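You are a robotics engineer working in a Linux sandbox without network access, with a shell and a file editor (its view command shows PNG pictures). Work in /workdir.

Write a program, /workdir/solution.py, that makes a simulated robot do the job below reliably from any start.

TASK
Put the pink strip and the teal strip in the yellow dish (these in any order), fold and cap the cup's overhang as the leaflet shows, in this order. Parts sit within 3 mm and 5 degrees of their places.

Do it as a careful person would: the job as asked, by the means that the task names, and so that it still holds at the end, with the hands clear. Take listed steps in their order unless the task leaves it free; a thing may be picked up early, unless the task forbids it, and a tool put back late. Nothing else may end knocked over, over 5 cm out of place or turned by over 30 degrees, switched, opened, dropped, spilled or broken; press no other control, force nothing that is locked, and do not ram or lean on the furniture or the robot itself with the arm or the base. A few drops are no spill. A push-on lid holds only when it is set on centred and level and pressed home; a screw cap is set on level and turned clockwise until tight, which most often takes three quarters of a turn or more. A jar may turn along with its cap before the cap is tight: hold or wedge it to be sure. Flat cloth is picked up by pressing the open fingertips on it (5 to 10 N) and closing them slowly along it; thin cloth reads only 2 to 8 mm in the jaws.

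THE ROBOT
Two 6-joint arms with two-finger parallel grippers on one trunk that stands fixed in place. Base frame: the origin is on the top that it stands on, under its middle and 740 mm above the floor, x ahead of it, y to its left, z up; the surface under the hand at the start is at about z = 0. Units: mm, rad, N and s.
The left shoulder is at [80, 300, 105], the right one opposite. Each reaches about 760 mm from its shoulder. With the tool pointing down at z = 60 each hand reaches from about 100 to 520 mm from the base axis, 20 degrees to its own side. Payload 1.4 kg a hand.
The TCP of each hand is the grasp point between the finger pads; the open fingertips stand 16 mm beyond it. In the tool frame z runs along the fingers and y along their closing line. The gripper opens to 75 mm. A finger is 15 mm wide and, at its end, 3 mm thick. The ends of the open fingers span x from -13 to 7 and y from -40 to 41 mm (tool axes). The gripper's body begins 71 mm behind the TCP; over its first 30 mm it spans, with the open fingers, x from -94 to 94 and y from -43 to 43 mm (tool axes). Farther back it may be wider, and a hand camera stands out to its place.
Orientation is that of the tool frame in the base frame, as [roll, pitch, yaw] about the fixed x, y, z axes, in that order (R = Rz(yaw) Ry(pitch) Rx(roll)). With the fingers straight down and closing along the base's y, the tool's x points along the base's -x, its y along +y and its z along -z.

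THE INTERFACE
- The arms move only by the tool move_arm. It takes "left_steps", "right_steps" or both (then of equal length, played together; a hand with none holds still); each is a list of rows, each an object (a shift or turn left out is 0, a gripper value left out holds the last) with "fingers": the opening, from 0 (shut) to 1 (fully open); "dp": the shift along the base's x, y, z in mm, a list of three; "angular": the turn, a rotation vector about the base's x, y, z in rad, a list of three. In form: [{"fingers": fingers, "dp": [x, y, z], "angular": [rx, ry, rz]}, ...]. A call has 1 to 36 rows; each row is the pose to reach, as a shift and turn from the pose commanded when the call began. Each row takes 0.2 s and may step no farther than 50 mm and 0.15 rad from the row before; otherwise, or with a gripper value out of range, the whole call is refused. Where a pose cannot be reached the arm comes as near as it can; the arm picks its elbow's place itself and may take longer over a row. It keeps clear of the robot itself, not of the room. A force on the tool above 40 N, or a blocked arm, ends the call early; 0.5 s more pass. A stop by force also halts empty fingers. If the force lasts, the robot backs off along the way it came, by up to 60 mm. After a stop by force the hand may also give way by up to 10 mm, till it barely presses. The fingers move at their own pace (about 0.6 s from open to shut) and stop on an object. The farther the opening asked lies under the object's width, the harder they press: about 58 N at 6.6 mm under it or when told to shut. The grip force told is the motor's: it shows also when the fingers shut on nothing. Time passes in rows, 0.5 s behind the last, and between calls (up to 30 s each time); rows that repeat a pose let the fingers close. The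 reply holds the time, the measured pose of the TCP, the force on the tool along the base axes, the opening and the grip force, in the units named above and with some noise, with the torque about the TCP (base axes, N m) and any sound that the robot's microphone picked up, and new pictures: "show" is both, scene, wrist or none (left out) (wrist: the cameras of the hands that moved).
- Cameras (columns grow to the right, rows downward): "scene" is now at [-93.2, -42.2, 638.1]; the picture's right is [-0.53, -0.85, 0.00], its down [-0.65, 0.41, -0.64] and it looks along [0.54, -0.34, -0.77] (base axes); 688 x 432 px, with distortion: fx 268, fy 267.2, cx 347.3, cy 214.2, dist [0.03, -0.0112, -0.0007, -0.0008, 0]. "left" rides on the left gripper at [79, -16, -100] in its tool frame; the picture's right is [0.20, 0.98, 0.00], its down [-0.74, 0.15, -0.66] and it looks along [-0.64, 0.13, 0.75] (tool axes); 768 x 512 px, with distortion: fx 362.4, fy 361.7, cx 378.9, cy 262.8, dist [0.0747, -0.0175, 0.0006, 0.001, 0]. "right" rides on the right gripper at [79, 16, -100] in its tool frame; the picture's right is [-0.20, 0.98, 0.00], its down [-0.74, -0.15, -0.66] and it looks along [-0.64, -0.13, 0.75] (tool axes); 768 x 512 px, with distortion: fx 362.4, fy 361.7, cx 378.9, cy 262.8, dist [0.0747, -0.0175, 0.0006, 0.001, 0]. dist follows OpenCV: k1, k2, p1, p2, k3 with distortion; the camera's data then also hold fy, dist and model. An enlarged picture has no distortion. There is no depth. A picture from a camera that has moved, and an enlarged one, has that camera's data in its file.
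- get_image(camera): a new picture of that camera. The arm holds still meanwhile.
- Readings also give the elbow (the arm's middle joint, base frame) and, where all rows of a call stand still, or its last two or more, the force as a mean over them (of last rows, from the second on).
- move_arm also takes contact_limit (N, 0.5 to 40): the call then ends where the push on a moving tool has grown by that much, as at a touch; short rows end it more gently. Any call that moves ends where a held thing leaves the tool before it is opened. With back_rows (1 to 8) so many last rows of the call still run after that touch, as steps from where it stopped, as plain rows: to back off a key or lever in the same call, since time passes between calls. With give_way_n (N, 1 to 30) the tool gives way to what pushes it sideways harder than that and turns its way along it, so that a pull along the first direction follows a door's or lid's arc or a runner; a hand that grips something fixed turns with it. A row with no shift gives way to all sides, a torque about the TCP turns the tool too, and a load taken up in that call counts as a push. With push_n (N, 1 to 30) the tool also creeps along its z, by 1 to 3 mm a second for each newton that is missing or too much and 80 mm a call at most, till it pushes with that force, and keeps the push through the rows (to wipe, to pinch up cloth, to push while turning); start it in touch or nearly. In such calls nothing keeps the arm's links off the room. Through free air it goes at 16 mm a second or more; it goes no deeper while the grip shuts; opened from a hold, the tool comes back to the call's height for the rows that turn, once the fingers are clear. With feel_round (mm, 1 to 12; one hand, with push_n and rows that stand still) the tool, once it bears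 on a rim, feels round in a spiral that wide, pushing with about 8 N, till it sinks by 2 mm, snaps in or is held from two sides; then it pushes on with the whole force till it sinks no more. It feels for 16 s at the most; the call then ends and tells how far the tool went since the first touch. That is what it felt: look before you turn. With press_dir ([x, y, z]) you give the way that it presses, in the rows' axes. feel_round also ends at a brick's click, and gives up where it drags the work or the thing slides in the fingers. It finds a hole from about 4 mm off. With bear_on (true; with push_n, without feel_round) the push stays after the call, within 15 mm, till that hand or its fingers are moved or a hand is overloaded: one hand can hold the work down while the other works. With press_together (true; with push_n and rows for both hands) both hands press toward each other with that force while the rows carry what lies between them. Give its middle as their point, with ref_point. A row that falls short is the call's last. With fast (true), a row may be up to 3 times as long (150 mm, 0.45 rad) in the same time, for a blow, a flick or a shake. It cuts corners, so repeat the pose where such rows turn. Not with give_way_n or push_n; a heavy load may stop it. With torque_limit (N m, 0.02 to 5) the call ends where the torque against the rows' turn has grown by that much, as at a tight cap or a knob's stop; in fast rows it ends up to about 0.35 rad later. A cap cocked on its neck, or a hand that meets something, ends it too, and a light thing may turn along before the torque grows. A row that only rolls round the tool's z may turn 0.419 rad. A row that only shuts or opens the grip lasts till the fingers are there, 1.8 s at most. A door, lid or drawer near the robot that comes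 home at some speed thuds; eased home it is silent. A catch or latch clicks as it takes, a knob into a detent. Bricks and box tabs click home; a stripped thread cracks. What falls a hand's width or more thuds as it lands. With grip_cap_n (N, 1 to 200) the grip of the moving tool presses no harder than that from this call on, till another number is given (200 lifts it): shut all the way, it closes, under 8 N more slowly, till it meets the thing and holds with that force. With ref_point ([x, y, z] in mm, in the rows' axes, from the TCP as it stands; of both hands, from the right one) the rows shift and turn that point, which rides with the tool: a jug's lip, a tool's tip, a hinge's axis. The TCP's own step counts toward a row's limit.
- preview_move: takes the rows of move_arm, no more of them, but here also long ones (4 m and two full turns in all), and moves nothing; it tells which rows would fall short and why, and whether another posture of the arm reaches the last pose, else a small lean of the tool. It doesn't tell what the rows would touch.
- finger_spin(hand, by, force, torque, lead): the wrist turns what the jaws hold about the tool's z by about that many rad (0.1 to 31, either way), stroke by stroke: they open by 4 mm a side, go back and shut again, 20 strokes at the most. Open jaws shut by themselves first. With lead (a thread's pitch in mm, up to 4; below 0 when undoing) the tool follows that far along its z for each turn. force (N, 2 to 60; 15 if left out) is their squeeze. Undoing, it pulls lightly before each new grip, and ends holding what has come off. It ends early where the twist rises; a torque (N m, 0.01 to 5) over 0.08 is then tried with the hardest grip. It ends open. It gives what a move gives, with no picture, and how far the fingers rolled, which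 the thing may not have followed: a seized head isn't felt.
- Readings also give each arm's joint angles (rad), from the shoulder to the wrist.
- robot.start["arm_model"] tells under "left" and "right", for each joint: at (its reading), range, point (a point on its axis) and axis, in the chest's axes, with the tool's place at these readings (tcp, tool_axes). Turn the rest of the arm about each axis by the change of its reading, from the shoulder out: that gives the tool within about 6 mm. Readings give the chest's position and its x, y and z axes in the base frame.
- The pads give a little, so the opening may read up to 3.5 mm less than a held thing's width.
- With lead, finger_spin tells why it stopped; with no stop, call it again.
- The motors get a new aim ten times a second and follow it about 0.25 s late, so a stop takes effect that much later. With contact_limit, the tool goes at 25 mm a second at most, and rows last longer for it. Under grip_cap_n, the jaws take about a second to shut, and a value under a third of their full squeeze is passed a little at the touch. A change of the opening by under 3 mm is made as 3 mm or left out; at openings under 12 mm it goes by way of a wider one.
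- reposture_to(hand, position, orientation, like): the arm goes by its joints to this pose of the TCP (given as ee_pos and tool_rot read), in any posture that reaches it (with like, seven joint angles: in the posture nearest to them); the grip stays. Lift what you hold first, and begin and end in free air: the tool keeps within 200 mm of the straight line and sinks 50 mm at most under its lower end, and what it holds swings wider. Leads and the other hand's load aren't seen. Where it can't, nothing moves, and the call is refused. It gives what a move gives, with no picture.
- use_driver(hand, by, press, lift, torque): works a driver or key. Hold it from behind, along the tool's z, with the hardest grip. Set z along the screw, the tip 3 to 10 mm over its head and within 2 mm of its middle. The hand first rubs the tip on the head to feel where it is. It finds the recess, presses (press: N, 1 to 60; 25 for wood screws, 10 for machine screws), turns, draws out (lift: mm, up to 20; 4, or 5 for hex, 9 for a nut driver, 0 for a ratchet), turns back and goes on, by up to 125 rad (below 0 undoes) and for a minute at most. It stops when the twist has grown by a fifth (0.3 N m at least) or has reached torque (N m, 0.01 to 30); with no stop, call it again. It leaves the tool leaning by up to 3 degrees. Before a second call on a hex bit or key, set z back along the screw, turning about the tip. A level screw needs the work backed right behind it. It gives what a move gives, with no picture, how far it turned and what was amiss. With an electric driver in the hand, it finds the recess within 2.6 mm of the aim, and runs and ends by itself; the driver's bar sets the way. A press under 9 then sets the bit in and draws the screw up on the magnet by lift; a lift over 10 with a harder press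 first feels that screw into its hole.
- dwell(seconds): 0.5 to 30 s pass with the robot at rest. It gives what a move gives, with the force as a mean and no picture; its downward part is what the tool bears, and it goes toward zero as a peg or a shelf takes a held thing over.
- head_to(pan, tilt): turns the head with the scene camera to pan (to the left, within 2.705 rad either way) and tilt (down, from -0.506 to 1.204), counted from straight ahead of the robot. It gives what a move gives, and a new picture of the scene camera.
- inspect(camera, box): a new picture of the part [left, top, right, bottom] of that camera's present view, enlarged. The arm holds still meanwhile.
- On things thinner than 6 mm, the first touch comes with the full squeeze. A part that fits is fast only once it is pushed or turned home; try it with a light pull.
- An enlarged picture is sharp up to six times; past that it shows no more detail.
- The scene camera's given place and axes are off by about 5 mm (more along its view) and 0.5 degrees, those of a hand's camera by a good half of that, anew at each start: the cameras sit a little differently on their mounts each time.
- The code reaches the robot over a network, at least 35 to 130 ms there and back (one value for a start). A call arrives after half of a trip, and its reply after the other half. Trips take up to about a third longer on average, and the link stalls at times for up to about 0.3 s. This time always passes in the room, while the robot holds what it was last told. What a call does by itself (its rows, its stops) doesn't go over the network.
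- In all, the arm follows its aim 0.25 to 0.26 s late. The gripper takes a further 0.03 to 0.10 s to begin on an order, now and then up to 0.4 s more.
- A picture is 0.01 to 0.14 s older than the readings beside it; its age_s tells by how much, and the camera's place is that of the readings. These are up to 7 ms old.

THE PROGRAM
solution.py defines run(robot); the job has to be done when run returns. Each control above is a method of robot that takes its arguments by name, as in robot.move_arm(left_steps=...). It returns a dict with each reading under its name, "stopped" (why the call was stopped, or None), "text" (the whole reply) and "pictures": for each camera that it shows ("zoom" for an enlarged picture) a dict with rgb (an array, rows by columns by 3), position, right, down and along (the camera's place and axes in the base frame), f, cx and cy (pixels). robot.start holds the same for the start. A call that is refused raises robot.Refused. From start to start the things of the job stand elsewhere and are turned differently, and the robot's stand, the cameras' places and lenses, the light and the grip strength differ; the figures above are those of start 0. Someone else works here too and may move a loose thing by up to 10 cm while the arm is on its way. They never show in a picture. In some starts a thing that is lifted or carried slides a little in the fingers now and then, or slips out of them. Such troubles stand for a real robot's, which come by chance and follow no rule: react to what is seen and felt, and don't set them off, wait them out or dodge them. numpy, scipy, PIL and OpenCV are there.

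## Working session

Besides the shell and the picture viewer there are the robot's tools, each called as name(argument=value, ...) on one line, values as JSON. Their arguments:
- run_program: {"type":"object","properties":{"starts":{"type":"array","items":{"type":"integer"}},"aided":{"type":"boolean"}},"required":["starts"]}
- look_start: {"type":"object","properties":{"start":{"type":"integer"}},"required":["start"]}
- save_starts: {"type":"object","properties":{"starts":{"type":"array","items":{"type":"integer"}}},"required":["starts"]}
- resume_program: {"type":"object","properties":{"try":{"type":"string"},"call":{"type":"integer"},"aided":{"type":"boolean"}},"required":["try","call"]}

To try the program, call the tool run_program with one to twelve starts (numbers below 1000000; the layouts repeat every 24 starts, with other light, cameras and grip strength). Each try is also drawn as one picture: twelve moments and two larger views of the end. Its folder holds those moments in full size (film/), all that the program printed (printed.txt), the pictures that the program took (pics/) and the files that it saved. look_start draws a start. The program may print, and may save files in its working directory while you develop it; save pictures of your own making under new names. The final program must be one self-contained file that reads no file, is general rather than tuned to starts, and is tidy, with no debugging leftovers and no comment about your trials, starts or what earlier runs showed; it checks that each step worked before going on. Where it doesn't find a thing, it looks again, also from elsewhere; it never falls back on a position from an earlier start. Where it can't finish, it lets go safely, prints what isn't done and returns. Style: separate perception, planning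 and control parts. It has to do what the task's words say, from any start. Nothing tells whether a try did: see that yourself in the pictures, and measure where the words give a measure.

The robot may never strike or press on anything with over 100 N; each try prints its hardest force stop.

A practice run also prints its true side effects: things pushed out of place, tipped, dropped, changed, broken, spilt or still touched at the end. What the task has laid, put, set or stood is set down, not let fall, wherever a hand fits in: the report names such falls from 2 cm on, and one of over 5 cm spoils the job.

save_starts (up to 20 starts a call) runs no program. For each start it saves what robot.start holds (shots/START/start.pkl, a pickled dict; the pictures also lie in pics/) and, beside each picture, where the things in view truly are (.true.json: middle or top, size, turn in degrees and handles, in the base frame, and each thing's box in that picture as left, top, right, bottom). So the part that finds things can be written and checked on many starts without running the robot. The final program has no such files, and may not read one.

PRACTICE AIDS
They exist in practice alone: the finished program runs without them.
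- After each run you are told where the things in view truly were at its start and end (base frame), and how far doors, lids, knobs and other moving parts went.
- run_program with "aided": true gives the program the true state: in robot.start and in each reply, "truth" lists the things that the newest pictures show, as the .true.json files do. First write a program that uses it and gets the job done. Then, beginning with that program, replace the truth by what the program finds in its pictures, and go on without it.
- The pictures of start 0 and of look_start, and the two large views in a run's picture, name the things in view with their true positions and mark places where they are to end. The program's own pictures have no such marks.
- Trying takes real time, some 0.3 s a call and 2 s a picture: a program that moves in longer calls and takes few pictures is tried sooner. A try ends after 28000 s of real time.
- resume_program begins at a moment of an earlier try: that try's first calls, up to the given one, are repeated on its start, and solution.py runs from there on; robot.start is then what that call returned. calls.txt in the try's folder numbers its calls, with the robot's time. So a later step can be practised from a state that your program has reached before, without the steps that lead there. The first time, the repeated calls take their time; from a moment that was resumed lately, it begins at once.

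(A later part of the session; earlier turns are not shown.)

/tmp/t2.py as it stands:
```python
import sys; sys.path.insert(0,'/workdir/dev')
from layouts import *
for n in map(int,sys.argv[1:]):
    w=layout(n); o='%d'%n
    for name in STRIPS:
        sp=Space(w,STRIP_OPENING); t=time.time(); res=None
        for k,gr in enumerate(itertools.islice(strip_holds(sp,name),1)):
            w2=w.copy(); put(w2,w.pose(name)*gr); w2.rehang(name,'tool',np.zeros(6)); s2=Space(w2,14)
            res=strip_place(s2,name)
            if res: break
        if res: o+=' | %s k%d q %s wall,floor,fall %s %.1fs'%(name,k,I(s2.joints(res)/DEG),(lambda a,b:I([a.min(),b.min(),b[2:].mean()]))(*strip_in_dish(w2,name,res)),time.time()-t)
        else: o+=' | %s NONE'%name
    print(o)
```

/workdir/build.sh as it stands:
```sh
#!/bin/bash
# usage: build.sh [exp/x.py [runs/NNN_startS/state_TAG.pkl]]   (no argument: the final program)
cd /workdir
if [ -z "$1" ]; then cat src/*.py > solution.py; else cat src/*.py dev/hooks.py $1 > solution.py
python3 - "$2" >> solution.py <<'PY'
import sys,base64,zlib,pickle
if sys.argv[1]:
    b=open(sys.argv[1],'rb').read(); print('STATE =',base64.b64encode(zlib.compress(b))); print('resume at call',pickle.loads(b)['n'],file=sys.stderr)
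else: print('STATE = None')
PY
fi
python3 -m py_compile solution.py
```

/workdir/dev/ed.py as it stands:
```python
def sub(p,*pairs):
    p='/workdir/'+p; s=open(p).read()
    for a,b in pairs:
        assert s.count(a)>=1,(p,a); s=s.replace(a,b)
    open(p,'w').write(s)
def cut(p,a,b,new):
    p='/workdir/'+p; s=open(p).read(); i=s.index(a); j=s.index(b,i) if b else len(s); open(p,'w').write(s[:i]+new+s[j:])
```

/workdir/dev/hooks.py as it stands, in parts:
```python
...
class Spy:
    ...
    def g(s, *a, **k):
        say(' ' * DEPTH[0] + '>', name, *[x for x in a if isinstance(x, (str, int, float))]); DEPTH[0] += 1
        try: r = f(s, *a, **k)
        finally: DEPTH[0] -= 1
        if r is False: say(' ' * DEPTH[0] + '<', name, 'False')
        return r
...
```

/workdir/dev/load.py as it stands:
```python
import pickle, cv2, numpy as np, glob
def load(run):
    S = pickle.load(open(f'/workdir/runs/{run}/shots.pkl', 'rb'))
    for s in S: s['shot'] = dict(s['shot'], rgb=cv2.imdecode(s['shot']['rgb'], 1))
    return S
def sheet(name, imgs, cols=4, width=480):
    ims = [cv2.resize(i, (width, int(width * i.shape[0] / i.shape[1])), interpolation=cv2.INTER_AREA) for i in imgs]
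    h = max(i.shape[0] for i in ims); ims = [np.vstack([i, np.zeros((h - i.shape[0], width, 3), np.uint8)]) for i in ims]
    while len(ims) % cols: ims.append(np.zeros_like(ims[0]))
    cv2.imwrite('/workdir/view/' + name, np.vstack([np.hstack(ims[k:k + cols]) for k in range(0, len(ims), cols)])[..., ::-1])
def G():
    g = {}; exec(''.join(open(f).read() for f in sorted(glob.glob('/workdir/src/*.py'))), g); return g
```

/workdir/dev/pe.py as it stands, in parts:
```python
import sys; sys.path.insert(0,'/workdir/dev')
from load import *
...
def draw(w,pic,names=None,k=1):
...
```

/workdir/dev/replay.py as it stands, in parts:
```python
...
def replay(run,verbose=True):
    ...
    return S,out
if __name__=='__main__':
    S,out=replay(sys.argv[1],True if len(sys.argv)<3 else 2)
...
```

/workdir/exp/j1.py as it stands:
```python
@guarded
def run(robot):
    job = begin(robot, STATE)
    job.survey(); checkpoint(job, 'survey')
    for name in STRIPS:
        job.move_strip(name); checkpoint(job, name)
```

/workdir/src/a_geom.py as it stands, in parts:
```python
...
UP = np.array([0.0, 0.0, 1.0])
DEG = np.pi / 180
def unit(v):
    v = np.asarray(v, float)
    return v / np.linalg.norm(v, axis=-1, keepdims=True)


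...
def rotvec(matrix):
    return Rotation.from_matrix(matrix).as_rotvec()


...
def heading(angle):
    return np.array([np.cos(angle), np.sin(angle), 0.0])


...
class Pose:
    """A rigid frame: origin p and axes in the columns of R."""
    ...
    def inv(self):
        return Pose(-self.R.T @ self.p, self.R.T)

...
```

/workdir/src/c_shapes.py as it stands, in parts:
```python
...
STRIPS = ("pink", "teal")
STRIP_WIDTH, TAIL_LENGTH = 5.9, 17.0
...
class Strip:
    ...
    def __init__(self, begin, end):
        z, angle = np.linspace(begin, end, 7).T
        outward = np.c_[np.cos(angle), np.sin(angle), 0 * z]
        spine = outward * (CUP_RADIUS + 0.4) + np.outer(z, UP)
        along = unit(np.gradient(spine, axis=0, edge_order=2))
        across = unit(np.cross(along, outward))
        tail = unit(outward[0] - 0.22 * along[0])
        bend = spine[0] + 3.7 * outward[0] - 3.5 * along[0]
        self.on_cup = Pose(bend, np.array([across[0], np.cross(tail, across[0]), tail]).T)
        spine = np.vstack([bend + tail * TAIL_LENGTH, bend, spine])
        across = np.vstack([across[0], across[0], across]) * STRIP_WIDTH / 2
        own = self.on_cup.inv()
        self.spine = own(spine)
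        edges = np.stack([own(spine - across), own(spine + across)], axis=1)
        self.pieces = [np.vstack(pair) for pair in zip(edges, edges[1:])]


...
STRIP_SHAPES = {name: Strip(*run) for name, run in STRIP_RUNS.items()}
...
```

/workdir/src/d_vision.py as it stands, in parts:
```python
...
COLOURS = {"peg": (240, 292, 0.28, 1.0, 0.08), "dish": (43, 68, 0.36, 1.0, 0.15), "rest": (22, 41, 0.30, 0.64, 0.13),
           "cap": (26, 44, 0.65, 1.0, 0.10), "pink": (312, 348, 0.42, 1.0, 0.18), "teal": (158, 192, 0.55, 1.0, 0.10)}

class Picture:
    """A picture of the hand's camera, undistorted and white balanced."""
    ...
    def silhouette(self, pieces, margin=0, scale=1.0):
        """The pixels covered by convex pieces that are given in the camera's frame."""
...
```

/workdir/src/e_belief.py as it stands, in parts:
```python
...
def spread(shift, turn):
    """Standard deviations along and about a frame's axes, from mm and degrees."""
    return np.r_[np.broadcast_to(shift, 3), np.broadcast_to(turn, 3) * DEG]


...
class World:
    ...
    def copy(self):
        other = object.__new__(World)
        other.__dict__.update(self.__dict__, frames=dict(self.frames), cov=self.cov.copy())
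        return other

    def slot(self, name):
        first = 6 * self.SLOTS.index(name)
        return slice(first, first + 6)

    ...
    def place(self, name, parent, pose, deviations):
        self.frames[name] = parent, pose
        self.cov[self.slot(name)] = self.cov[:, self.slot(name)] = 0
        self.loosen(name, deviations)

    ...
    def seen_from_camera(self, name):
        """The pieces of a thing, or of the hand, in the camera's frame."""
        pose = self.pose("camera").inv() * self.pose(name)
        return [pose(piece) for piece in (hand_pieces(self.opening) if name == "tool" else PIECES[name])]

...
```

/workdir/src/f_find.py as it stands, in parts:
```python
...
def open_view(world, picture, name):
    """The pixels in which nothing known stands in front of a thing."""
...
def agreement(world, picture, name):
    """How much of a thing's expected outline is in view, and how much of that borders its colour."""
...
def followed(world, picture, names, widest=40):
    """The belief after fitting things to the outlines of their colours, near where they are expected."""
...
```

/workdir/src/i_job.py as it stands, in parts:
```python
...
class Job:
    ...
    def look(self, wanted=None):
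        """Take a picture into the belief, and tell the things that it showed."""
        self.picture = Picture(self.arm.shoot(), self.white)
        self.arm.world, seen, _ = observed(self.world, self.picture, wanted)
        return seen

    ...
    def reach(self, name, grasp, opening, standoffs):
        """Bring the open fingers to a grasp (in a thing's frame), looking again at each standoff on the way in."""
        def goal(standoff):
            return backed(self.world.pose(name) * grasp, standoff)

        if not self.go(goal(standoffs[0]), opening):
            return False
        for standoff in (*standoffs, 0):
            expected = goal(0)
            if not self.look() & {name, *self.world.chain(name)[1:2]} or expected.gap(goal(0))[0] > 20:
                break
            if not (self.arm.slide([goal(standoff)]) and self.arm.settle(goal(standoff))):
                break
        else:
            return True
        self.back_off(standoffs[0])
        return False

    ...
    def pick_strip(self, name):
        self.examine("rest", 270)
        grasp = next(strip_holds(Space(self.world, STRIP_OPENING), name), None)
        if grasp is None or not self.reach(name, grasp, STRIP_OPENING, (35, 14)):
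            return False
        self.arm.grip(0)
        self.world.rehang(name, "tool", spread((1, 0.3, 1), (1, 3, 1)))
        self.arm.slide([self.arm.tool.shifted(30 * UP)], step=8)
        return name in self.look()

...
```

```bash
cd /workdir && cat runs/016_start0/log.txt | head -120; cat > dev/show.py <<'EOF'
import sys; sys.path.insert(0,'/workdir/dev')
from pe import *
def unplain(d):
    w = object.__new__(World); w.__dict__.update(d, frames={k: (a, Pose(p, R)) for k, (a, p, R) in d['frames'].items()}, reading=Pose(*d['reading'])); return w
def get(S,k,which='after'):
    s=S[k]; return unplain(s[which]),Picture(s['shot'],s['white'])
if __name__=='__main__':
    # show.py RUN cols k...   (k: index, 'b' suffix = before, 'r' = raw)
    S=load(sys.argv[1]); cols=int(sys.argv[2]); ims=[]
    for a in sys.argv[3:]:
        k=int(a.rstrip('br'))
        if 'after' not in S[k] or a.endswith('r'): im=S[k]['shot']['rgb'].copy()
        else: im=draw(*get(S,k,'before' if a.endswith('b') else 'after'))
        cv2.putText(im,a,(8,30),0,1,(255,255,0),2); ims.append(im)
    sheet('s.png',ims,cols,min(768,1600//cols))
EOF
```

```text
> survey
    pic 0 #0 
      #1 t1 r3 p [ 399.7 -298.6  183.8] w 75.0/0 F [4. 0. 1.] 
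      #2 t3 r3 p [ 399.5 -297.5  238.7] w 75.0/0 F [-2. -1. -2.] 
      #3 t4 r3 p [ 399.3 -298.3  293.7] w 75.0/0 F [ 0.  0. -2.] 
    pic 1 #4 dish(new) cap(new)[-13.   8.  -1.] 
      #5 t6 r4 p [ 398.2 -298.4  293.9] w 22.2/0 F [-2. -1. -2.] 
 > go
      #6 t10 r17 p [ 336.7 -168.8  275. ] w 22.2/0 F [-1. -1. -2.] 
    pic 2 #7 dish(0.9,2.1) peg(new)[-5. -3.] rest(new)[-5. -2.] pink(new) teal(new) 
 > go
      #8 t19 r36 p [ 256.7 -280.8  215.3] w 22.2/0 F [ 2. -1.  1.] 
      #9 t20 r5 p [ 255.2 -280.1  213.2] w 22.2/0 F [ 1. -2.  1.] 
    pic 3 #10 peg(1.1,0.6)[-5. -4.] rest(2.0,0.7)[-5. -3.] pink(1.5,0.9) MISSED {'teal'}
 > go
      #11 t24 r15 p [ 502.7 -205.3  212.6] w 22.2/0 F [-3. -2. -1.] 
    pic 4 #12 dish(6.5,0.6)[-3. -7.] cap(5.1,1.0)[-4. -8. -1.] peg(4.9,0.7)[-4. -6.] 
CHECKPOINT survey 12
> move_strip pink
 > pick_strip pink
  > examine rest 270
   > go
      #13 t29 r18 p [ 190.1 -232.6  148.3] w 22.2/0 F [ 1. -0.  1.] 
    pic 5 #14 dish(3.2,0.7) peg(1.6,0.8)[-4. -6.] rest(1.7,0.7)[-4. -4.] MISSED {'teal', 'pink'}
  > reach pink 22.0
   > go 22.0
      #15 t33 r12 p [ 155.6 -174.4  132. ] w 22.2/0 F [-1. -1. -1.] 
    pic 6 #16 dish(1.6,0.5) peg(1.2,0.5)[-3. -6.] rest(1.7,0.5)[-3. -4.] cup(1.2,0.3)[-3. -5.  0.] MISSED {'teal', 'pink'}
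      #17 t34 r1 p [ 157.8 -173.7  133.3] w 22.2/0 F [-1. -1. -3.] 
    pic 7 #18 dish(2.6,0.2) peg(1.9,0.2)[-3. -6.] rest(0.9,0.1)[-3. -4.] cup(1.0,0.3)[-3. -5.  0.] MISSED {'teal', 'pink'}
      #19 t36 r2 p [ 163.  -173.7  113.4] w 22.2/0 F [-0. -3. -2.] 
      #20 t37 r1 p [ 163.2 -173.3  112.3] w 22.2/0 F [-2. -1. -1.] 
    pic 8 #21 dish(0.3,0.1) peg(0.2,0.1)[-3. -6.] rest(0.4,0.1)[-3. -4.] cup(0.3,0.2)[-3. -5.  0.] MISSED {'teal', 'pink'}
      #22 t39 r2 p [ 166.2 -172.1   99.5] w 22.2/0 F [-0.  0.  1.] 
      #23 t40 r4 p [ 167.5 -171.   100.5] w 0.9/58 F [-3. -0.  5.] 
      #24 t42 r4 p [ 167.3 -171.2  130.4] w 0.6/58 F [-0. -2. -3.] 
    pic 9 #25 dish(1.5,0.1) peg(1.3,0.1)[-3. -5.] rest(1.1,0.2)[-3. -4.] cup(1.3,0.8)[-3. -5.  0.] MISSED {'teal', 'pink'}
 < pick_strip False
 > pick_strip pink
  > examine rest 270
   > go
      #26 t46 r12 p [ 193.3 -241.5  146.9] w 0.6/58 F [-0.  1. -1.] 
    pic 10 #27 dish(2.5,0.5) cap(3.4,0.7)[-4. -9.  0.] peg(1.1,0.4)[-3. -6.] rest(1.0,0.5)[-3. -4.] cup(0.7,0.6)[-3. -5.  0.] MISSED {'teal', 'pink'}
  > reach pink 22.0
   > go 22.0
      #28 t48 r5 p [ 188.2 -253.5  178.5] w 21.6/0 F [-1.  1. -1.] 
    pic 11 #29 dish(1.1,0.1) cap(0.9,0.1)[-5. -9.  1.] peg(0.7,0.1)[-3. -6.] rest(0.3,0.1)[-3. -4.] cup(0.3,0.2)[-3. -5. -0.] MISSED {'teal', 'pink'}
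   > back_off 35
      #30 t50 r3 p [ 187.  -256.   188.6] w 21.6/0 F [-1.  1. -2.] right hand out of reach, approached as far as the arm can: row 2 (row 2: joint 4 at its end (1 is at the shoulder); short by 13.0 mm and 0.0 rad)
      #31 t51 r3 p [ 187.9 -255.7  189.1] w 21.6/0 F [-1.  1. -2.] right hand out of reach, approached as far as the arm can: row 1 (row 1: joint 4 at its end (1 is at the shoulder); short by 11.0 mm and 0.0 rad)
  < reach False
 < pick_strip False
 > pick_strip pink
  > examine rest 270
   > go
      #32 t53 r9 p [ 187.2 -233.   149.1] w 21.6/0 F [2. 0. 1.] 
    pic 12 #33 dish(0.6,0.1) peg(0.7,0.1)[-3. -7.] rest(0.8,0.1)[-3. -4.] cup(0.8,0.2)[-3. -5.  0.] MISSED {'teal', 'pink'}
  > reach pink 22.0
   > go 22.0
      #34 t56 r5 p [ 180.3 -241.8  181.4] w 21.6/0 F [-1.  0. -2.] 
    pic 13 #35 dish(2.4,0.3) peg(1.2,0.3)[-3. -7.] rest(0.4,0.3)[-3. -4.] cup(0.4,0.4)[-3. -5. -0.] MISSED {'teal', 'pink'}
   > back_off 35
      #36 t58 r3 p [ 176.2 -245.6  202. ] w 21.6/0 F [ 0. -0. -2.] right hand out of reach, approached as far as the arm can: row 3 (row 3: joint 4 at its end (1 is at the shoulder); short by 14.0 mm and 0.0 rad)
      #37 t58 r3 p [ 176.9 -245.5  203. ] w 21.6/0 F [-1. -0.  0.] right hand out of reach, approached as far as the arm can: row 1 (row 1: joint 4 at its end (1 is at the shoulder); short by 10.0 mm and 0.0 rad)
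  < reach False
 < pick_strip False
 > pick_strip pink
  > examine rest 270
   > go
      #38 t60 r6 p [ 187.5 -233.6  149.6] w 21.6/0 F [2. 0. 2.] 
    pic 14 #39 dish(1.5,0.1) peg(1.1,0.1)[-3. -7.] rest(0.7,0.1)[-3. -4.] cup(0.7,0.2)[-4. -5. -0.] MISSED {'teal', 'pink'}
  > reach pink 22.0
   > go 22.0
      #40 t63 r5 p [ 181.9 -244.5  179.7] w 21.6/0 F [ 0.  1. -1.] 
    pic 15 #41 dish(3.1,0.3) peg(2.0,0.3)[-3. -7.] rest(0.8,0.3)[-3. -4.] cup(0.7,0.3)[-4. -5. -0.] MISSED {'teal', 'pink'}
   > back_off 35
      #42 t65 r3 p [ 178.2 -248.3  198.9] w 21.6/0 F [-2.  0. -2.] right hand out of reach, approached as far as the arm can: row 2 (row 2: joint 4 at its end (1 is at the shoulder); short by 4.0 mm and 0.0 rad)
      #43 t66 r3 p [ 178.6 -247.3  199.9] w 21.6/0 F [-1. -2. -2.] right hand out of reach, approached as far as the arm can: row 1 (row 1: joint 4 at its end (1 is at the shoulder); short by 11.0 mm and 0.0 rad)
  < reach False
 < pick_strip False
Traceback (most recent call last):
  File "solution.py", line 1367, in run
    try: f(robot)
         ~^^^^^^^
  File "solution.py", line 1376, in run
    job.move_strip(name); checkpoint(job, name)
    ~~~~~~~~~~~~~~^^^^^^
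  File "solution.py", line 1347, in g
    try: r = f(s, *a, **k)
             ~^^^^^^^^^^^^
  File "solution.py", line 1299, in move_strip
    raise GiveUp(f"the {name} strip could not be taken")
<run_path>.GiveUp: the pink strip could not be taken
```

```bash
cd /workdir && python3 dev/show.py 016_start0 2 5 6 8 9
```

```text
(no output)
```

View /workdir/view/s.png

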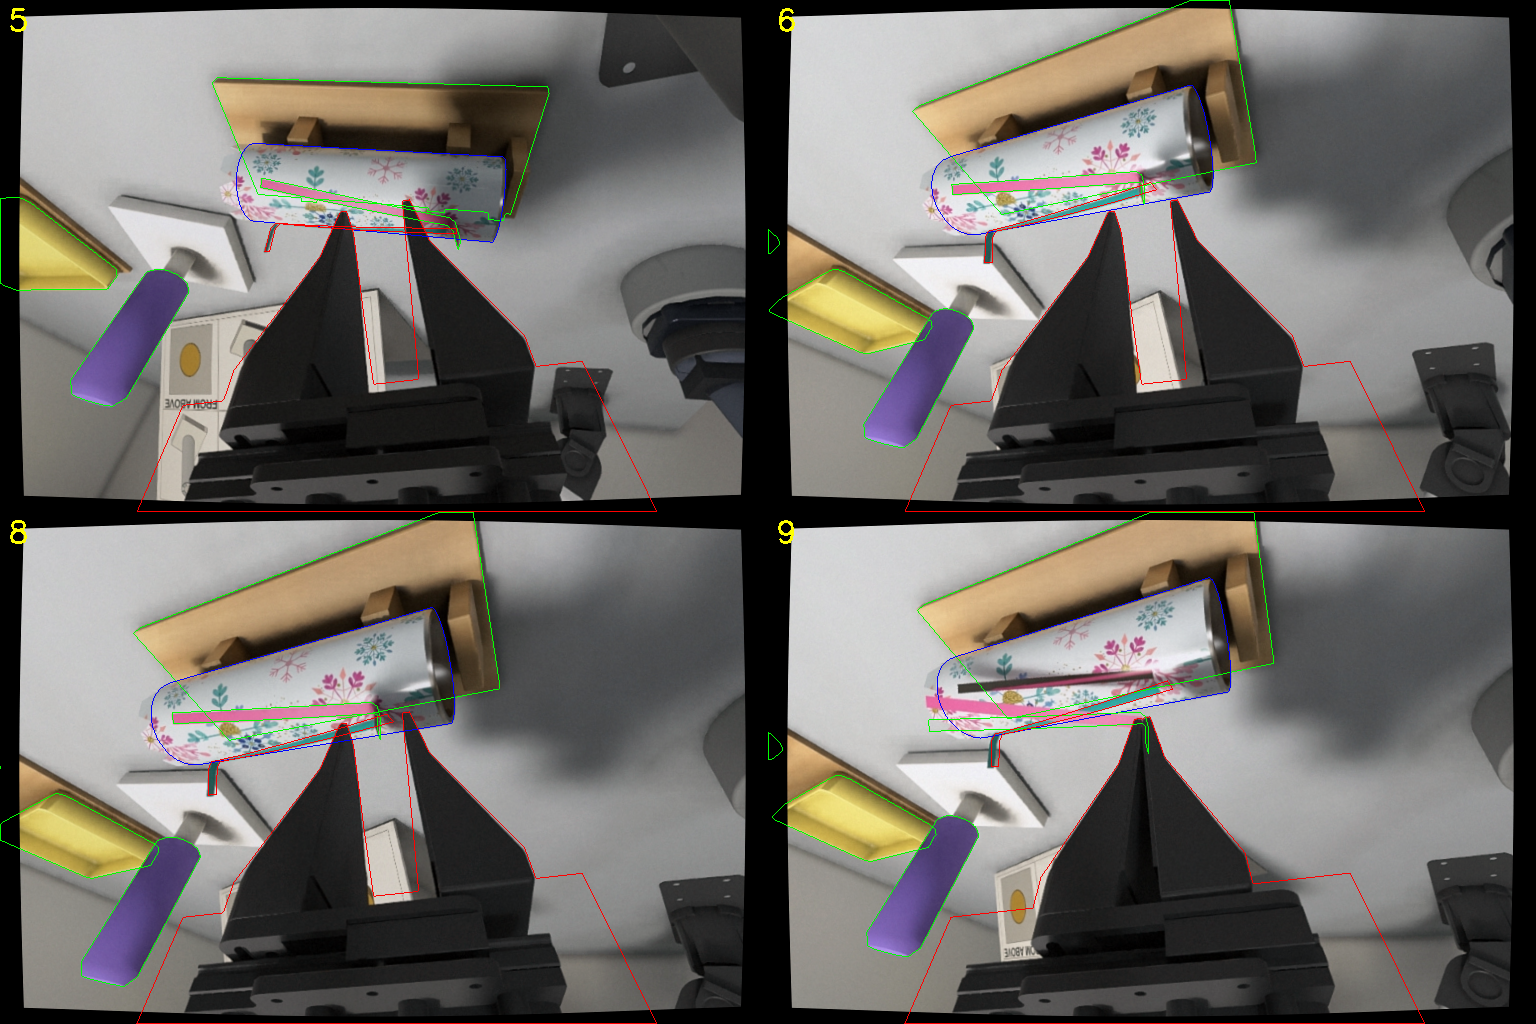

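```bash
cd /workdir && cat > /tmp/t6.py <<'EOF'
import sys; sys.path.insert(0,'/workdir/dev')
from show import *
S=load(sys.argv[1])
for k in map(int,sys.argv[2:]):
    w,pic=get(S,k)
    for n in STRIPS:
        if n not in w.frames: continue
        m=cv2.erode(pic.silhouette(w.seen_from_camera(n)).astype(np.uint8),np.ones((3,3)))>0; m&=open_view(w,pic,n)
        if m.sum(): print(k,n,m.sum(),np.percentile(pic.hsv[m]*[1,100,100],(10,50,90),axis=0).T.round(),agreement(w,pic,n),S[k]['white']*100) if 0 else print(k,n,m.sum(),np.percentile(pic.hsv[m]*[1,100,100],(10,50,90),axis=0).T.round().tolist(),np.round(agreement(w,pic,n),2).tolist())
EOF
python3 /tmp/t6.py 016_start0 2 3 5 6 8
cat > /tmp/t7.py <<'EOF'
import sys; sys.path.insert(0,'/workdir/dev')
from replay import *
for run in sys.argv[1:]:
    S,out=replay(run,False)
    for n in STRIPS:
        o=[]
        for w,pic,_,_ in out:
            if n not in w.frames: continue
            m=cv2.erode(pic.silhouette(w.seen_from_camera(n)).astype(np.uint8),np.ones((3,3)))>0; m&=open_view(w,pic,n)
            if m.sum()>150: o.append(tuple(np.median(pic.hsv[m]*[1,100,100],axis=0).round().astype(int).tolist()))
        print(run,n,o)
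EOF
(python3 /tmp/t7.py 015_start25 015_start27 015_start29 015_start32 >/tmp/a.txt & python3 /tmp/t7.py 015_start41 015_start42 015_start45 015_start47 > /tmp/b.txt; wait; cat /tmp/a.txt /tmp/b.txt)
```

```text
2 pink 1049 [[336.0, 337.0, 338.0], [47.0, 55.0, 58.0], [29.0, 41.0, 54.0]] [0.54, 1.0]
2 teal 1545 [[171.0, 175.0, 176.0], [50.0, 65.0, 71.0], [25.0, 35.0, 47.0]] [0.69, 0.81]
3 pink 365 [[332.0, 333.0, 334.0], [40.0, 47.0, 49.0], [83.0, 86.0, 88.0]] [0.3, 0.96]
3 teal 45 [[175.0, 176.0, 177.0], [38.0, 44.0, 50.0], [53.0, 58.0, 60.0]] [0.44, 0.0]
5 pink 1257 [[330.0, 333.0, 336.0], [28.0, 38.0, 55.0], [38.0, 85.0, 87.0]] [0.8, 0.36]
5 teal 219 [[171.0, 176.0, 179.0], [14.0, 34.0, 57.0], [28.0, 47.0, 64.0]] [0.56, 0.09]
6 pink 1825 [[331.0, 332.0, 334.0], [34.0, 42.0, 52.0], [89.0, 92.0, 94.0]] [1.0, 0.44]
6 teal 772 [[174.0, 176.0, 178.0], [26.0, 56.0, 70.0], [37.0, 65.0, 70.0]] [0.92, 0.36]
8 pink 2109 [[331.0, 333.0, 334.0], [35.0, 43.0, 52.0], [83.0, 87.0, 88.0]] [0.96, 0.49]
8 teal 679 [[172.0, 176.0, 180.0], [23.0, 51.0, 69.0], [34.0, 59.0, 64.0]] [0.8, 0.29]
015_start25 pink [(337, 58, 55), (338, 54, 61), (336, 57, 58)]
015_start25 teal [(175, 69, 47), (175, 66, 51), (175, 71, 39)]
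015_start27 pink [(328, 46, 93), (338, 58, 53), (329, 46, 94), (337, 57, 68)]
015_start27 teal [(176, 63, 70), (174, 66, 46), (176, 65, 71), (175, 67, 57)]
015_start29 pink [(337, 56, 72), (338, 57, 64), (337, 56, 68)]
015_start29 teal [(174, 67, 47), (173, 65, 38), (175, 66, 47)]
015_start32 pink [(339, 57, 50), (340, 56, 57), (335, 48, 88), (334, 54, 84), (335, 49, 82), (335, 55, 81)]
015_start32 teal [(174, 64, 36), (165, 30, 33), (176, 56, 54), (177, 68, 52), (176, 65, 50), (176, 70, 49)]
015_start41 pink [(337, 58, 59), (336, 55, 71)]
015_start41 teal [(176, 67, 39), (175, 64, 43)]
015_start42 pink [(335, 56, 74)]
015_start42 teal [(175, 68, 45)]
015_start45 pink [(336, 53, 76), (335, 54, 79), (336, 56, 75), (336, 54, 77), (336, 52, 70)]
015_start45 teal [(175, 62, 51), (175, 69, 41), (175, 60, 55), (175, 65, 54), (175, 62, 57), (174, 66, 42)]
015_start47 pink [(336, 57, 61), (336, 57, 63), (336, 59, 60), (336, 58, 61)]
015_start47 teal [(176, 70, 43), (175, 67, 42), (176, 70, 40), (176, 71, 48)]
```

```bash
cd /workdir && cat > /tmp/t7.py <<'EOF'
import sys; sys.path.insert(0,'/workdir/dev')
from replay import *
import itertools
sets=[((318,346,.42),(158,192,.55)),((322,346,.36),(165,186,.46)),((322,346,.30),(165,186,.38)),((322,346,.25),(165,186,.32))]
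res={}
for run in sys.argv[1:]:
    S,out=replay(run,False)
    for k,(w,pic,_,_) in enumerate(out[:9 if '016' in run else None]):
        if 'rest' not in w.frames: continue
        for j,n in enumerate(STRIPS):
            if agreement(w,pic,n)[0]<.3: continue
            row=[]
            for st in sets:
                g['COLOURS'][n]=(*st[j],1,.12); pic.masks={}
                f=followed(w,pic,[n]); row.append(agreement(f,pic,n)[1])
            res.setdefault(n,[]).append(row)
    g['COLOURS'].update(pink=(312, 348, 0.42, 1.0, 0.18),teal=(158, 192, 0.55, 1.0, 0.10))
for n in res:
    r=np.array(res[n]); print(n,len(r),'min',(r.min(axis=0)*100).round(),'p10',(np.percentile(r,10,axis=0)*100).round(),'mean',(r.mean(axis=0)*100).round())
EOF
(python3 /tmp/t7.py 015_start25 015_start27 015_start29 015_start32 >/tmp/a.txt & python3 /tmp/t7.py 015_start41 015_start42 015_start45 015_start47 016_start0 > /tmp/b.txt; wait; cat /tmp/a.txt /tmp/b.txt)
```

```text
pink 15 min [88. 89. 87. 86.] p10 [90. 91. 90. 88.] mean [95. 96. 96. 94.]
teal 16 min [ 0.  0. 10. 17.] p10 [66. 81. 84. 84.] mean [74. 84. 87. 88.]
pink 17 min [41. 59. 89. 87.] p10 [50. 88. 89. 89.] mean [85. 93. 94. 93.]
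teal 18 min [ 0. 24. 33. 44.] p10 [35. 55. 68. 74.] mean [66. 80. 85. 87.]
```

```bash
cd /workdir && python3 - <<'EOF'
import sys; sys.path.insert(0,'/workdir/dev')
from ed import *
sub('src/d_vision.py',('"pink": (312, 348, 0.42, 1.0, 0.18), "teal": (158, 192, 0.55, 1.0, 0.10)','"pink": (320, 347, 0.28, 1.0, 0.15), "teal": (163, 188, 0.35, 1.0, 0.10)'))
EOF
cat > /tmp/t8.py <<'EOF'
import sys; sys.path.insert(0,'/workdir/dev')
from show import *
S=load('016_start0'); ims=[]
for k in (9,10):
    w,pic=get(S,k,'before'); h=w.frames['pink'][1]
    if k==9: w.place('pink','tool',h,spread(1,(6,6,6)))
    else: w.place('pink','tool',h9,spread(1,(6,6,6)))
    f=followed(w,pic,['pink']); h9=f.frames['pink'][1]; d=h.inv()*h9; print(k,d.p,rotvec(d.R)/DEG,agreement(f,pic,'pink'), 'normal in tool',h9.R[:,1]*100, np.sqrt(np.diag(f.cov)[f.slot('pink')])*[1,1,1,57,57,57])
    ims.append(draw(f,pic,['pink'],2)[200:700,200:1000])
w,pic=get(S,8); ims.append(draw(w,pic,['pink'],4)[600:1100,1100:1900]); ims.append(draw(w,pic,['teal'],4)[800:1300,500:1300])
sheet('s.png',ims,2,800)
EOF
python3 /tmp/t8.py
```

```text
9 [-1.7  0.2  1.1] [-3.1  3.6 -7.3] (np.float64(0.7915057915057915), np.float64(0.9878048780487805)) normal in tool [ 12.8 -99.    6.1] [0.5 0.7 0.9 0.5 3.3 1. ]
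10 [-1.7  0.2  1.2] [-3.1  5.3 -8. ] (np.float64(0.793036750483559), np.float64(1.0)) normal in tool [ 13.8 -98.8   6.3] [0.5 1.  0.9 0.6 3.5 1. ]
```

View /workdir/view/s.png

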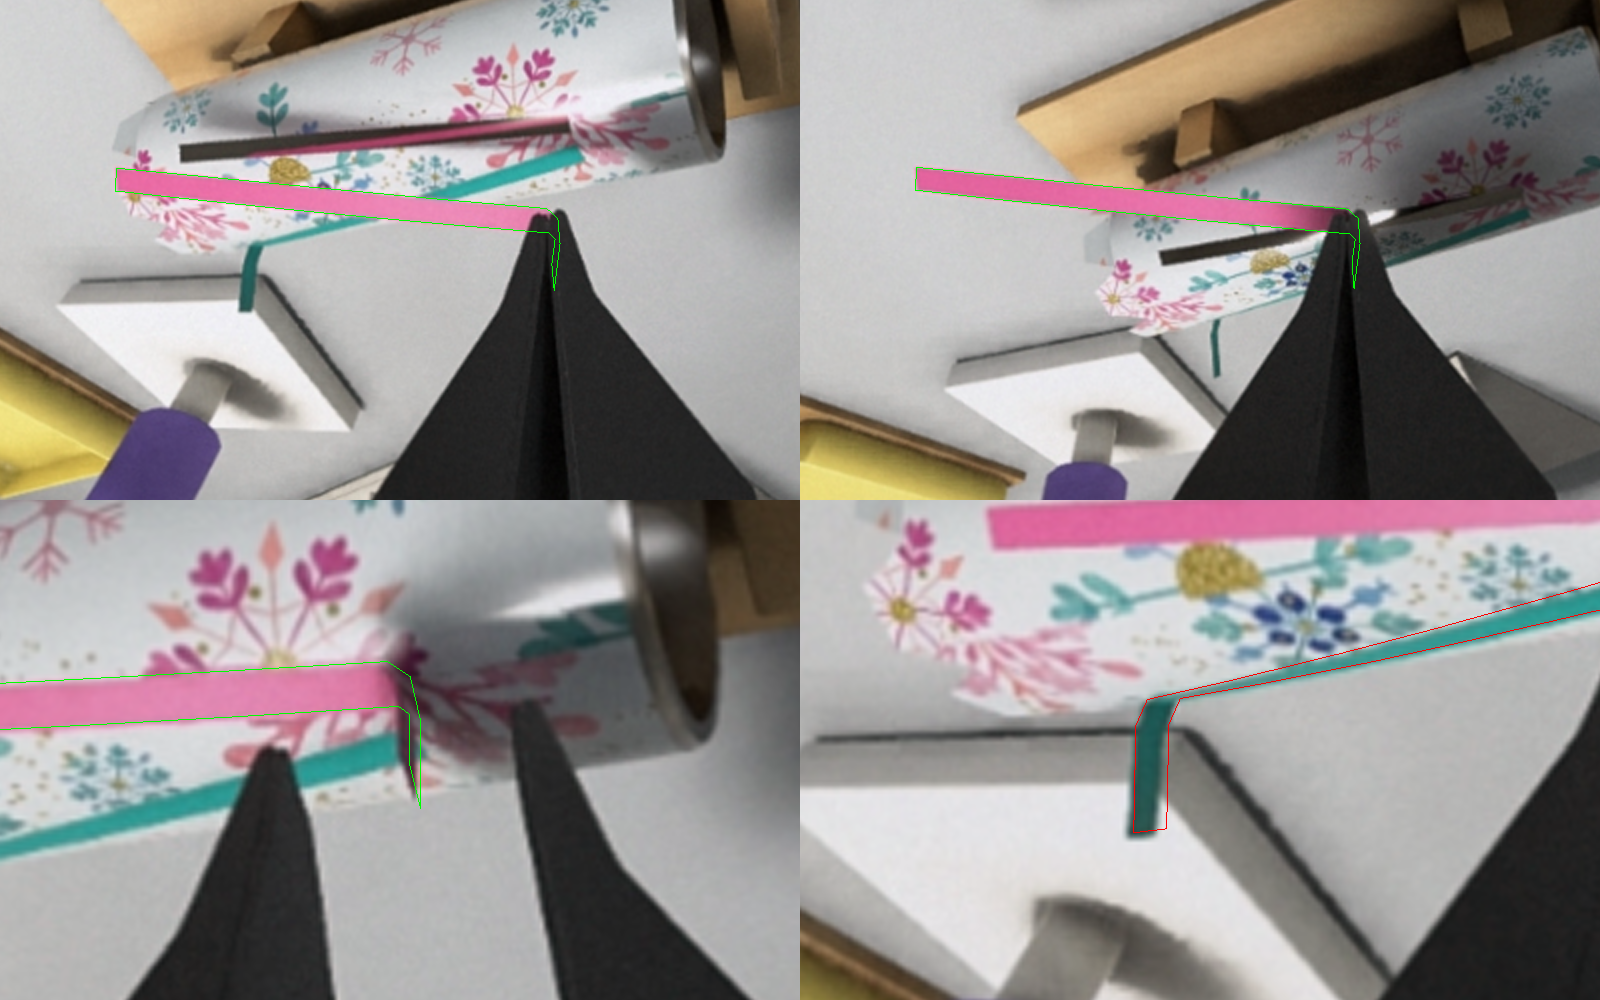

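```bash
cd /workdir && cat >> /tmp/t8.py <<'EOF'
n=STRIP_SHAPES['pink'].on_cup.R@h9.R.T@[0,1,0]; a=0.15; print('normal: radial',n@heading(a)*100,'circ',n@heading(a+np.pi/2)*100,'axial',n[2]*100); n=STRIP_SHAPES['pink'].on_cup.R[:,1];print('model: radial',n@heading(a)*100,'circ',n@heading(a+np.pi/2)*100,'axial',n[2]*100)
EOF
python3 /tmp/t8.py | tail -2
```

```text
normal: radial -26.250835964773465 circ 1.5548707297579047 axial -96.48044355289986
model: radial 21.48604930107657 circ 12.887151970229333 axial 96.8104901316377
```

```bash
cd /workdir && python3 - <<'EOF'
import sys; sys.path.insert(0,'/workdir/dev')
from ed import *
cut('src/c_shapes.py','        along = unit(np.gradient','        own = self.on_cup','''        across = unit(np.cross(np.gradient(spine, axis=0, edge_order=2), outward))
        inward = UP * np.sign(z[-1] - z[0])
        tail, edge = unit(outward[0] - 0.27 * inward), np.cross(inward, outward[0])
        bend = spine[0] + 3.7 * outward[0] - 3.0 * inward
        self.on_cup = Pose(bend, np.array([edge, np.cross(tail, edge), tail]).T)
        spine = np.vstack([bend + tail * TAIL_LENGTH, bend, spine])
        across = np.vstack([edge, edge, across]) * STRIP_WIDTH / 2
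''')
sub('src/i_job.py',('spread((1, 0.3, 1), (1, 3, 1))','spread((1.5, 0.5, 1.5), (3, 5, 3))'),('return name in self.look()','self.look()\n        return True'))
EOF
(python3 /tmp/t2.py 0 1 2 3 4 5 6 7 8 9 10 11 > /tmp/a.txt &  python3 /tmp/t2.py 12 13 14 15 16 17 18 19 20 21 22 23 > /tmp/b.txt; wait; cat /tmp/a.txt /tmp/b.txt | cut -c1-150); ./build.sh exp/j1.py
```

```text
0 | pink k0 q [ 17  56  54  22  85 -28] wall,floor,fall [31  3  3] 2.4s | teal k0 q [ 21  60  46  40 143  70] wall,floor,fall [23  7  8] 2.7s
1 | pink k0 q [ 17  46  67  31  75 -49] wall,floor,fall [31  2  3] 2.2s | teal k0 q [ 14  51  54  52 111  62] wall,floor,fall [31  2  3] 2.7s
2 | pink k0 q [ 13  48  66  30  62 -58] wall,floor,fall [31  2  3] 2.1s | teal k0 q [ 23  51  61  41 144  77] wall,floor,fall [21  2  5] 2.6s
3 | pink k0 q [ 17  61  46  22  90 -22] wall,floor,fall [31  2  3] 2.3s | teal k0 q [ 4 65 42 12 70  2] wall,floor,fall [24  2  8] 2.4s
4 | pink k0 q [ 17  58  50  26  82 -28] wall,floor,fall [27  2  5] 2.3s | teal k0 q [ 20  61  45  34 139  57] wall,floor,fall [24  2  8] 2.8s
5 | pink k0 q [ 11  54  56  27  72 -43] wall,floor,fall [31  2  3] 2.3s | teal k0 q [ 4 65 40 19 75  4] wall,floor,fall [25  2  8] 2.3s
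6 | pink k0 q [ 20  52  58  28  85 -32] wall,floor,fall [30  2  3] 2.4s | teal k0 q [ 21  52  63  28 137  61] wall,floor,fall [20  2  5] 2.4s
7 | pink k0 q [ 19  59  49  22  89 -23] wall,floor,fall [31  2  3] 2.4s | teal k0 q [ 4 65 43 13 63 -2] wall,floor,fall [20  2  8] 2.7s
8 | pink k0 q [ 16  65  36  33 115  25] wall,floor,fall [17  3  5] 2.3s | teal k0 q [11 69 34 25 65  8] wall,floor,fall [22  2 11] 2.0s
9 | pink k0 q [ 20  59  48  25  87 -22] wall,floor,fall [30  2  5] 2.5s | teal k0 q [ 4 67 40 14 62 -4] wall,floor,fall [18  2 10] 2.6s
10 | pink k0 q [ 17  47  65  36  62 -59] wall,floor,fall [31  2  3] 2.5s | teal k0 q [ 21  54  48  61 122  82] wall,floor,fall [30  2  3] 2.7s
11 | pink k0 q [ 11  62  45  18  70 -27] wall,floor,fall [26  2  7] 2.6s | teal k0 q [13 69 35 19 76 19] wall,floor,fall [22  2 13] 2.1s
12 | pink k0 q [ 21  51  59  29  84 -35] wall,floor,fall [33  2  3] 2.2s | teal k0 q [ 21  58  42  63 128  89] wall,floor,fall [24  2  5] 2.7s
13 | pink k0 q [ 17  55  57  22  85 -29] wall,floor,fall [31  2  3] 2.4s | teal k0 q [ 2 66 39 18 56 -7] wall,floor,fall [19  2  9] 2.6s
14 | pink k0 q [ 20  64  43  21  96 -14] wall,floor,fall [28  2  4] 2.2s | teal k0 q [ 6 66 39 16 75  5] wall,floor,fall [20  2  8] 2.3s
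15 | pink k0 q [ 19  61  45  27  86 -27] wall,floor,fall [31  3  3] 2.5s | teal k0 q [ 6 65 43 13 64 -1] wall,floor,fall [20  2  8] 2.5s
16 | pink k0 q [ 15  54  57  30  61 -54] wall,floor,fall [31  3  3] 2.1s | teal k0 q [ 5 62 44 22 62 -6] wall,floor,fall [24  2  8] 2.2s
17 | pink k0 q [  9  56  50  48  54 -74] wall,floor,fall [31  2  3] 2.1s | teal k0 q [ 22  55  49  53 129  82] wall,floor,fall [25  2  6] 2.1s
18 | pink k0 q [ 27  53  58  26 103 -12] wall,floor,fall [31  2  3] 2.1s | teal k0 q [11 53 51 42 91 24] wall,floor,fall [30  2  3] 2.0s
19 | pink k0 q [ 22  60  47  26  91 -22] wall,floor,fall [31  2  3] 2.3s | teal k0 q [ 6 64 45 12 64 -2] wall,floor,fall [25  2  8] 2.5s
20 | pink k0 q [ 19  67  32  35 126  21] wall,floor,fall [15  2 12] 2.6s | teal k0 q [12 68 36 18 73 17] wall,floor,fall [21  2 13] 2.1s
21 | pink k0 q [ 10  61  47  21  70 -28] wall,floor,fall [30  2  7] 2.5s | teal k0 q [ 7 68 37 11 85  9] wall,floor,fall [20  2 10] 2.8s
22 | pink k0 q [ 18  57  52  24  86 -28] wall,floor,fall [31  2  3] 2.8s | teal k0 q [ 4 64 44 14 63 -2] wall,floor,fall [25  2  8] 2.8s
23 | pink k0 q [ 12  58  51  23  68 -40] wall,floor,fall [31  2  3] 2.7s | teal k0 q [ 8 67 40 12 76  6] wall,floor,fall [21  2  8] 2.5s
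```

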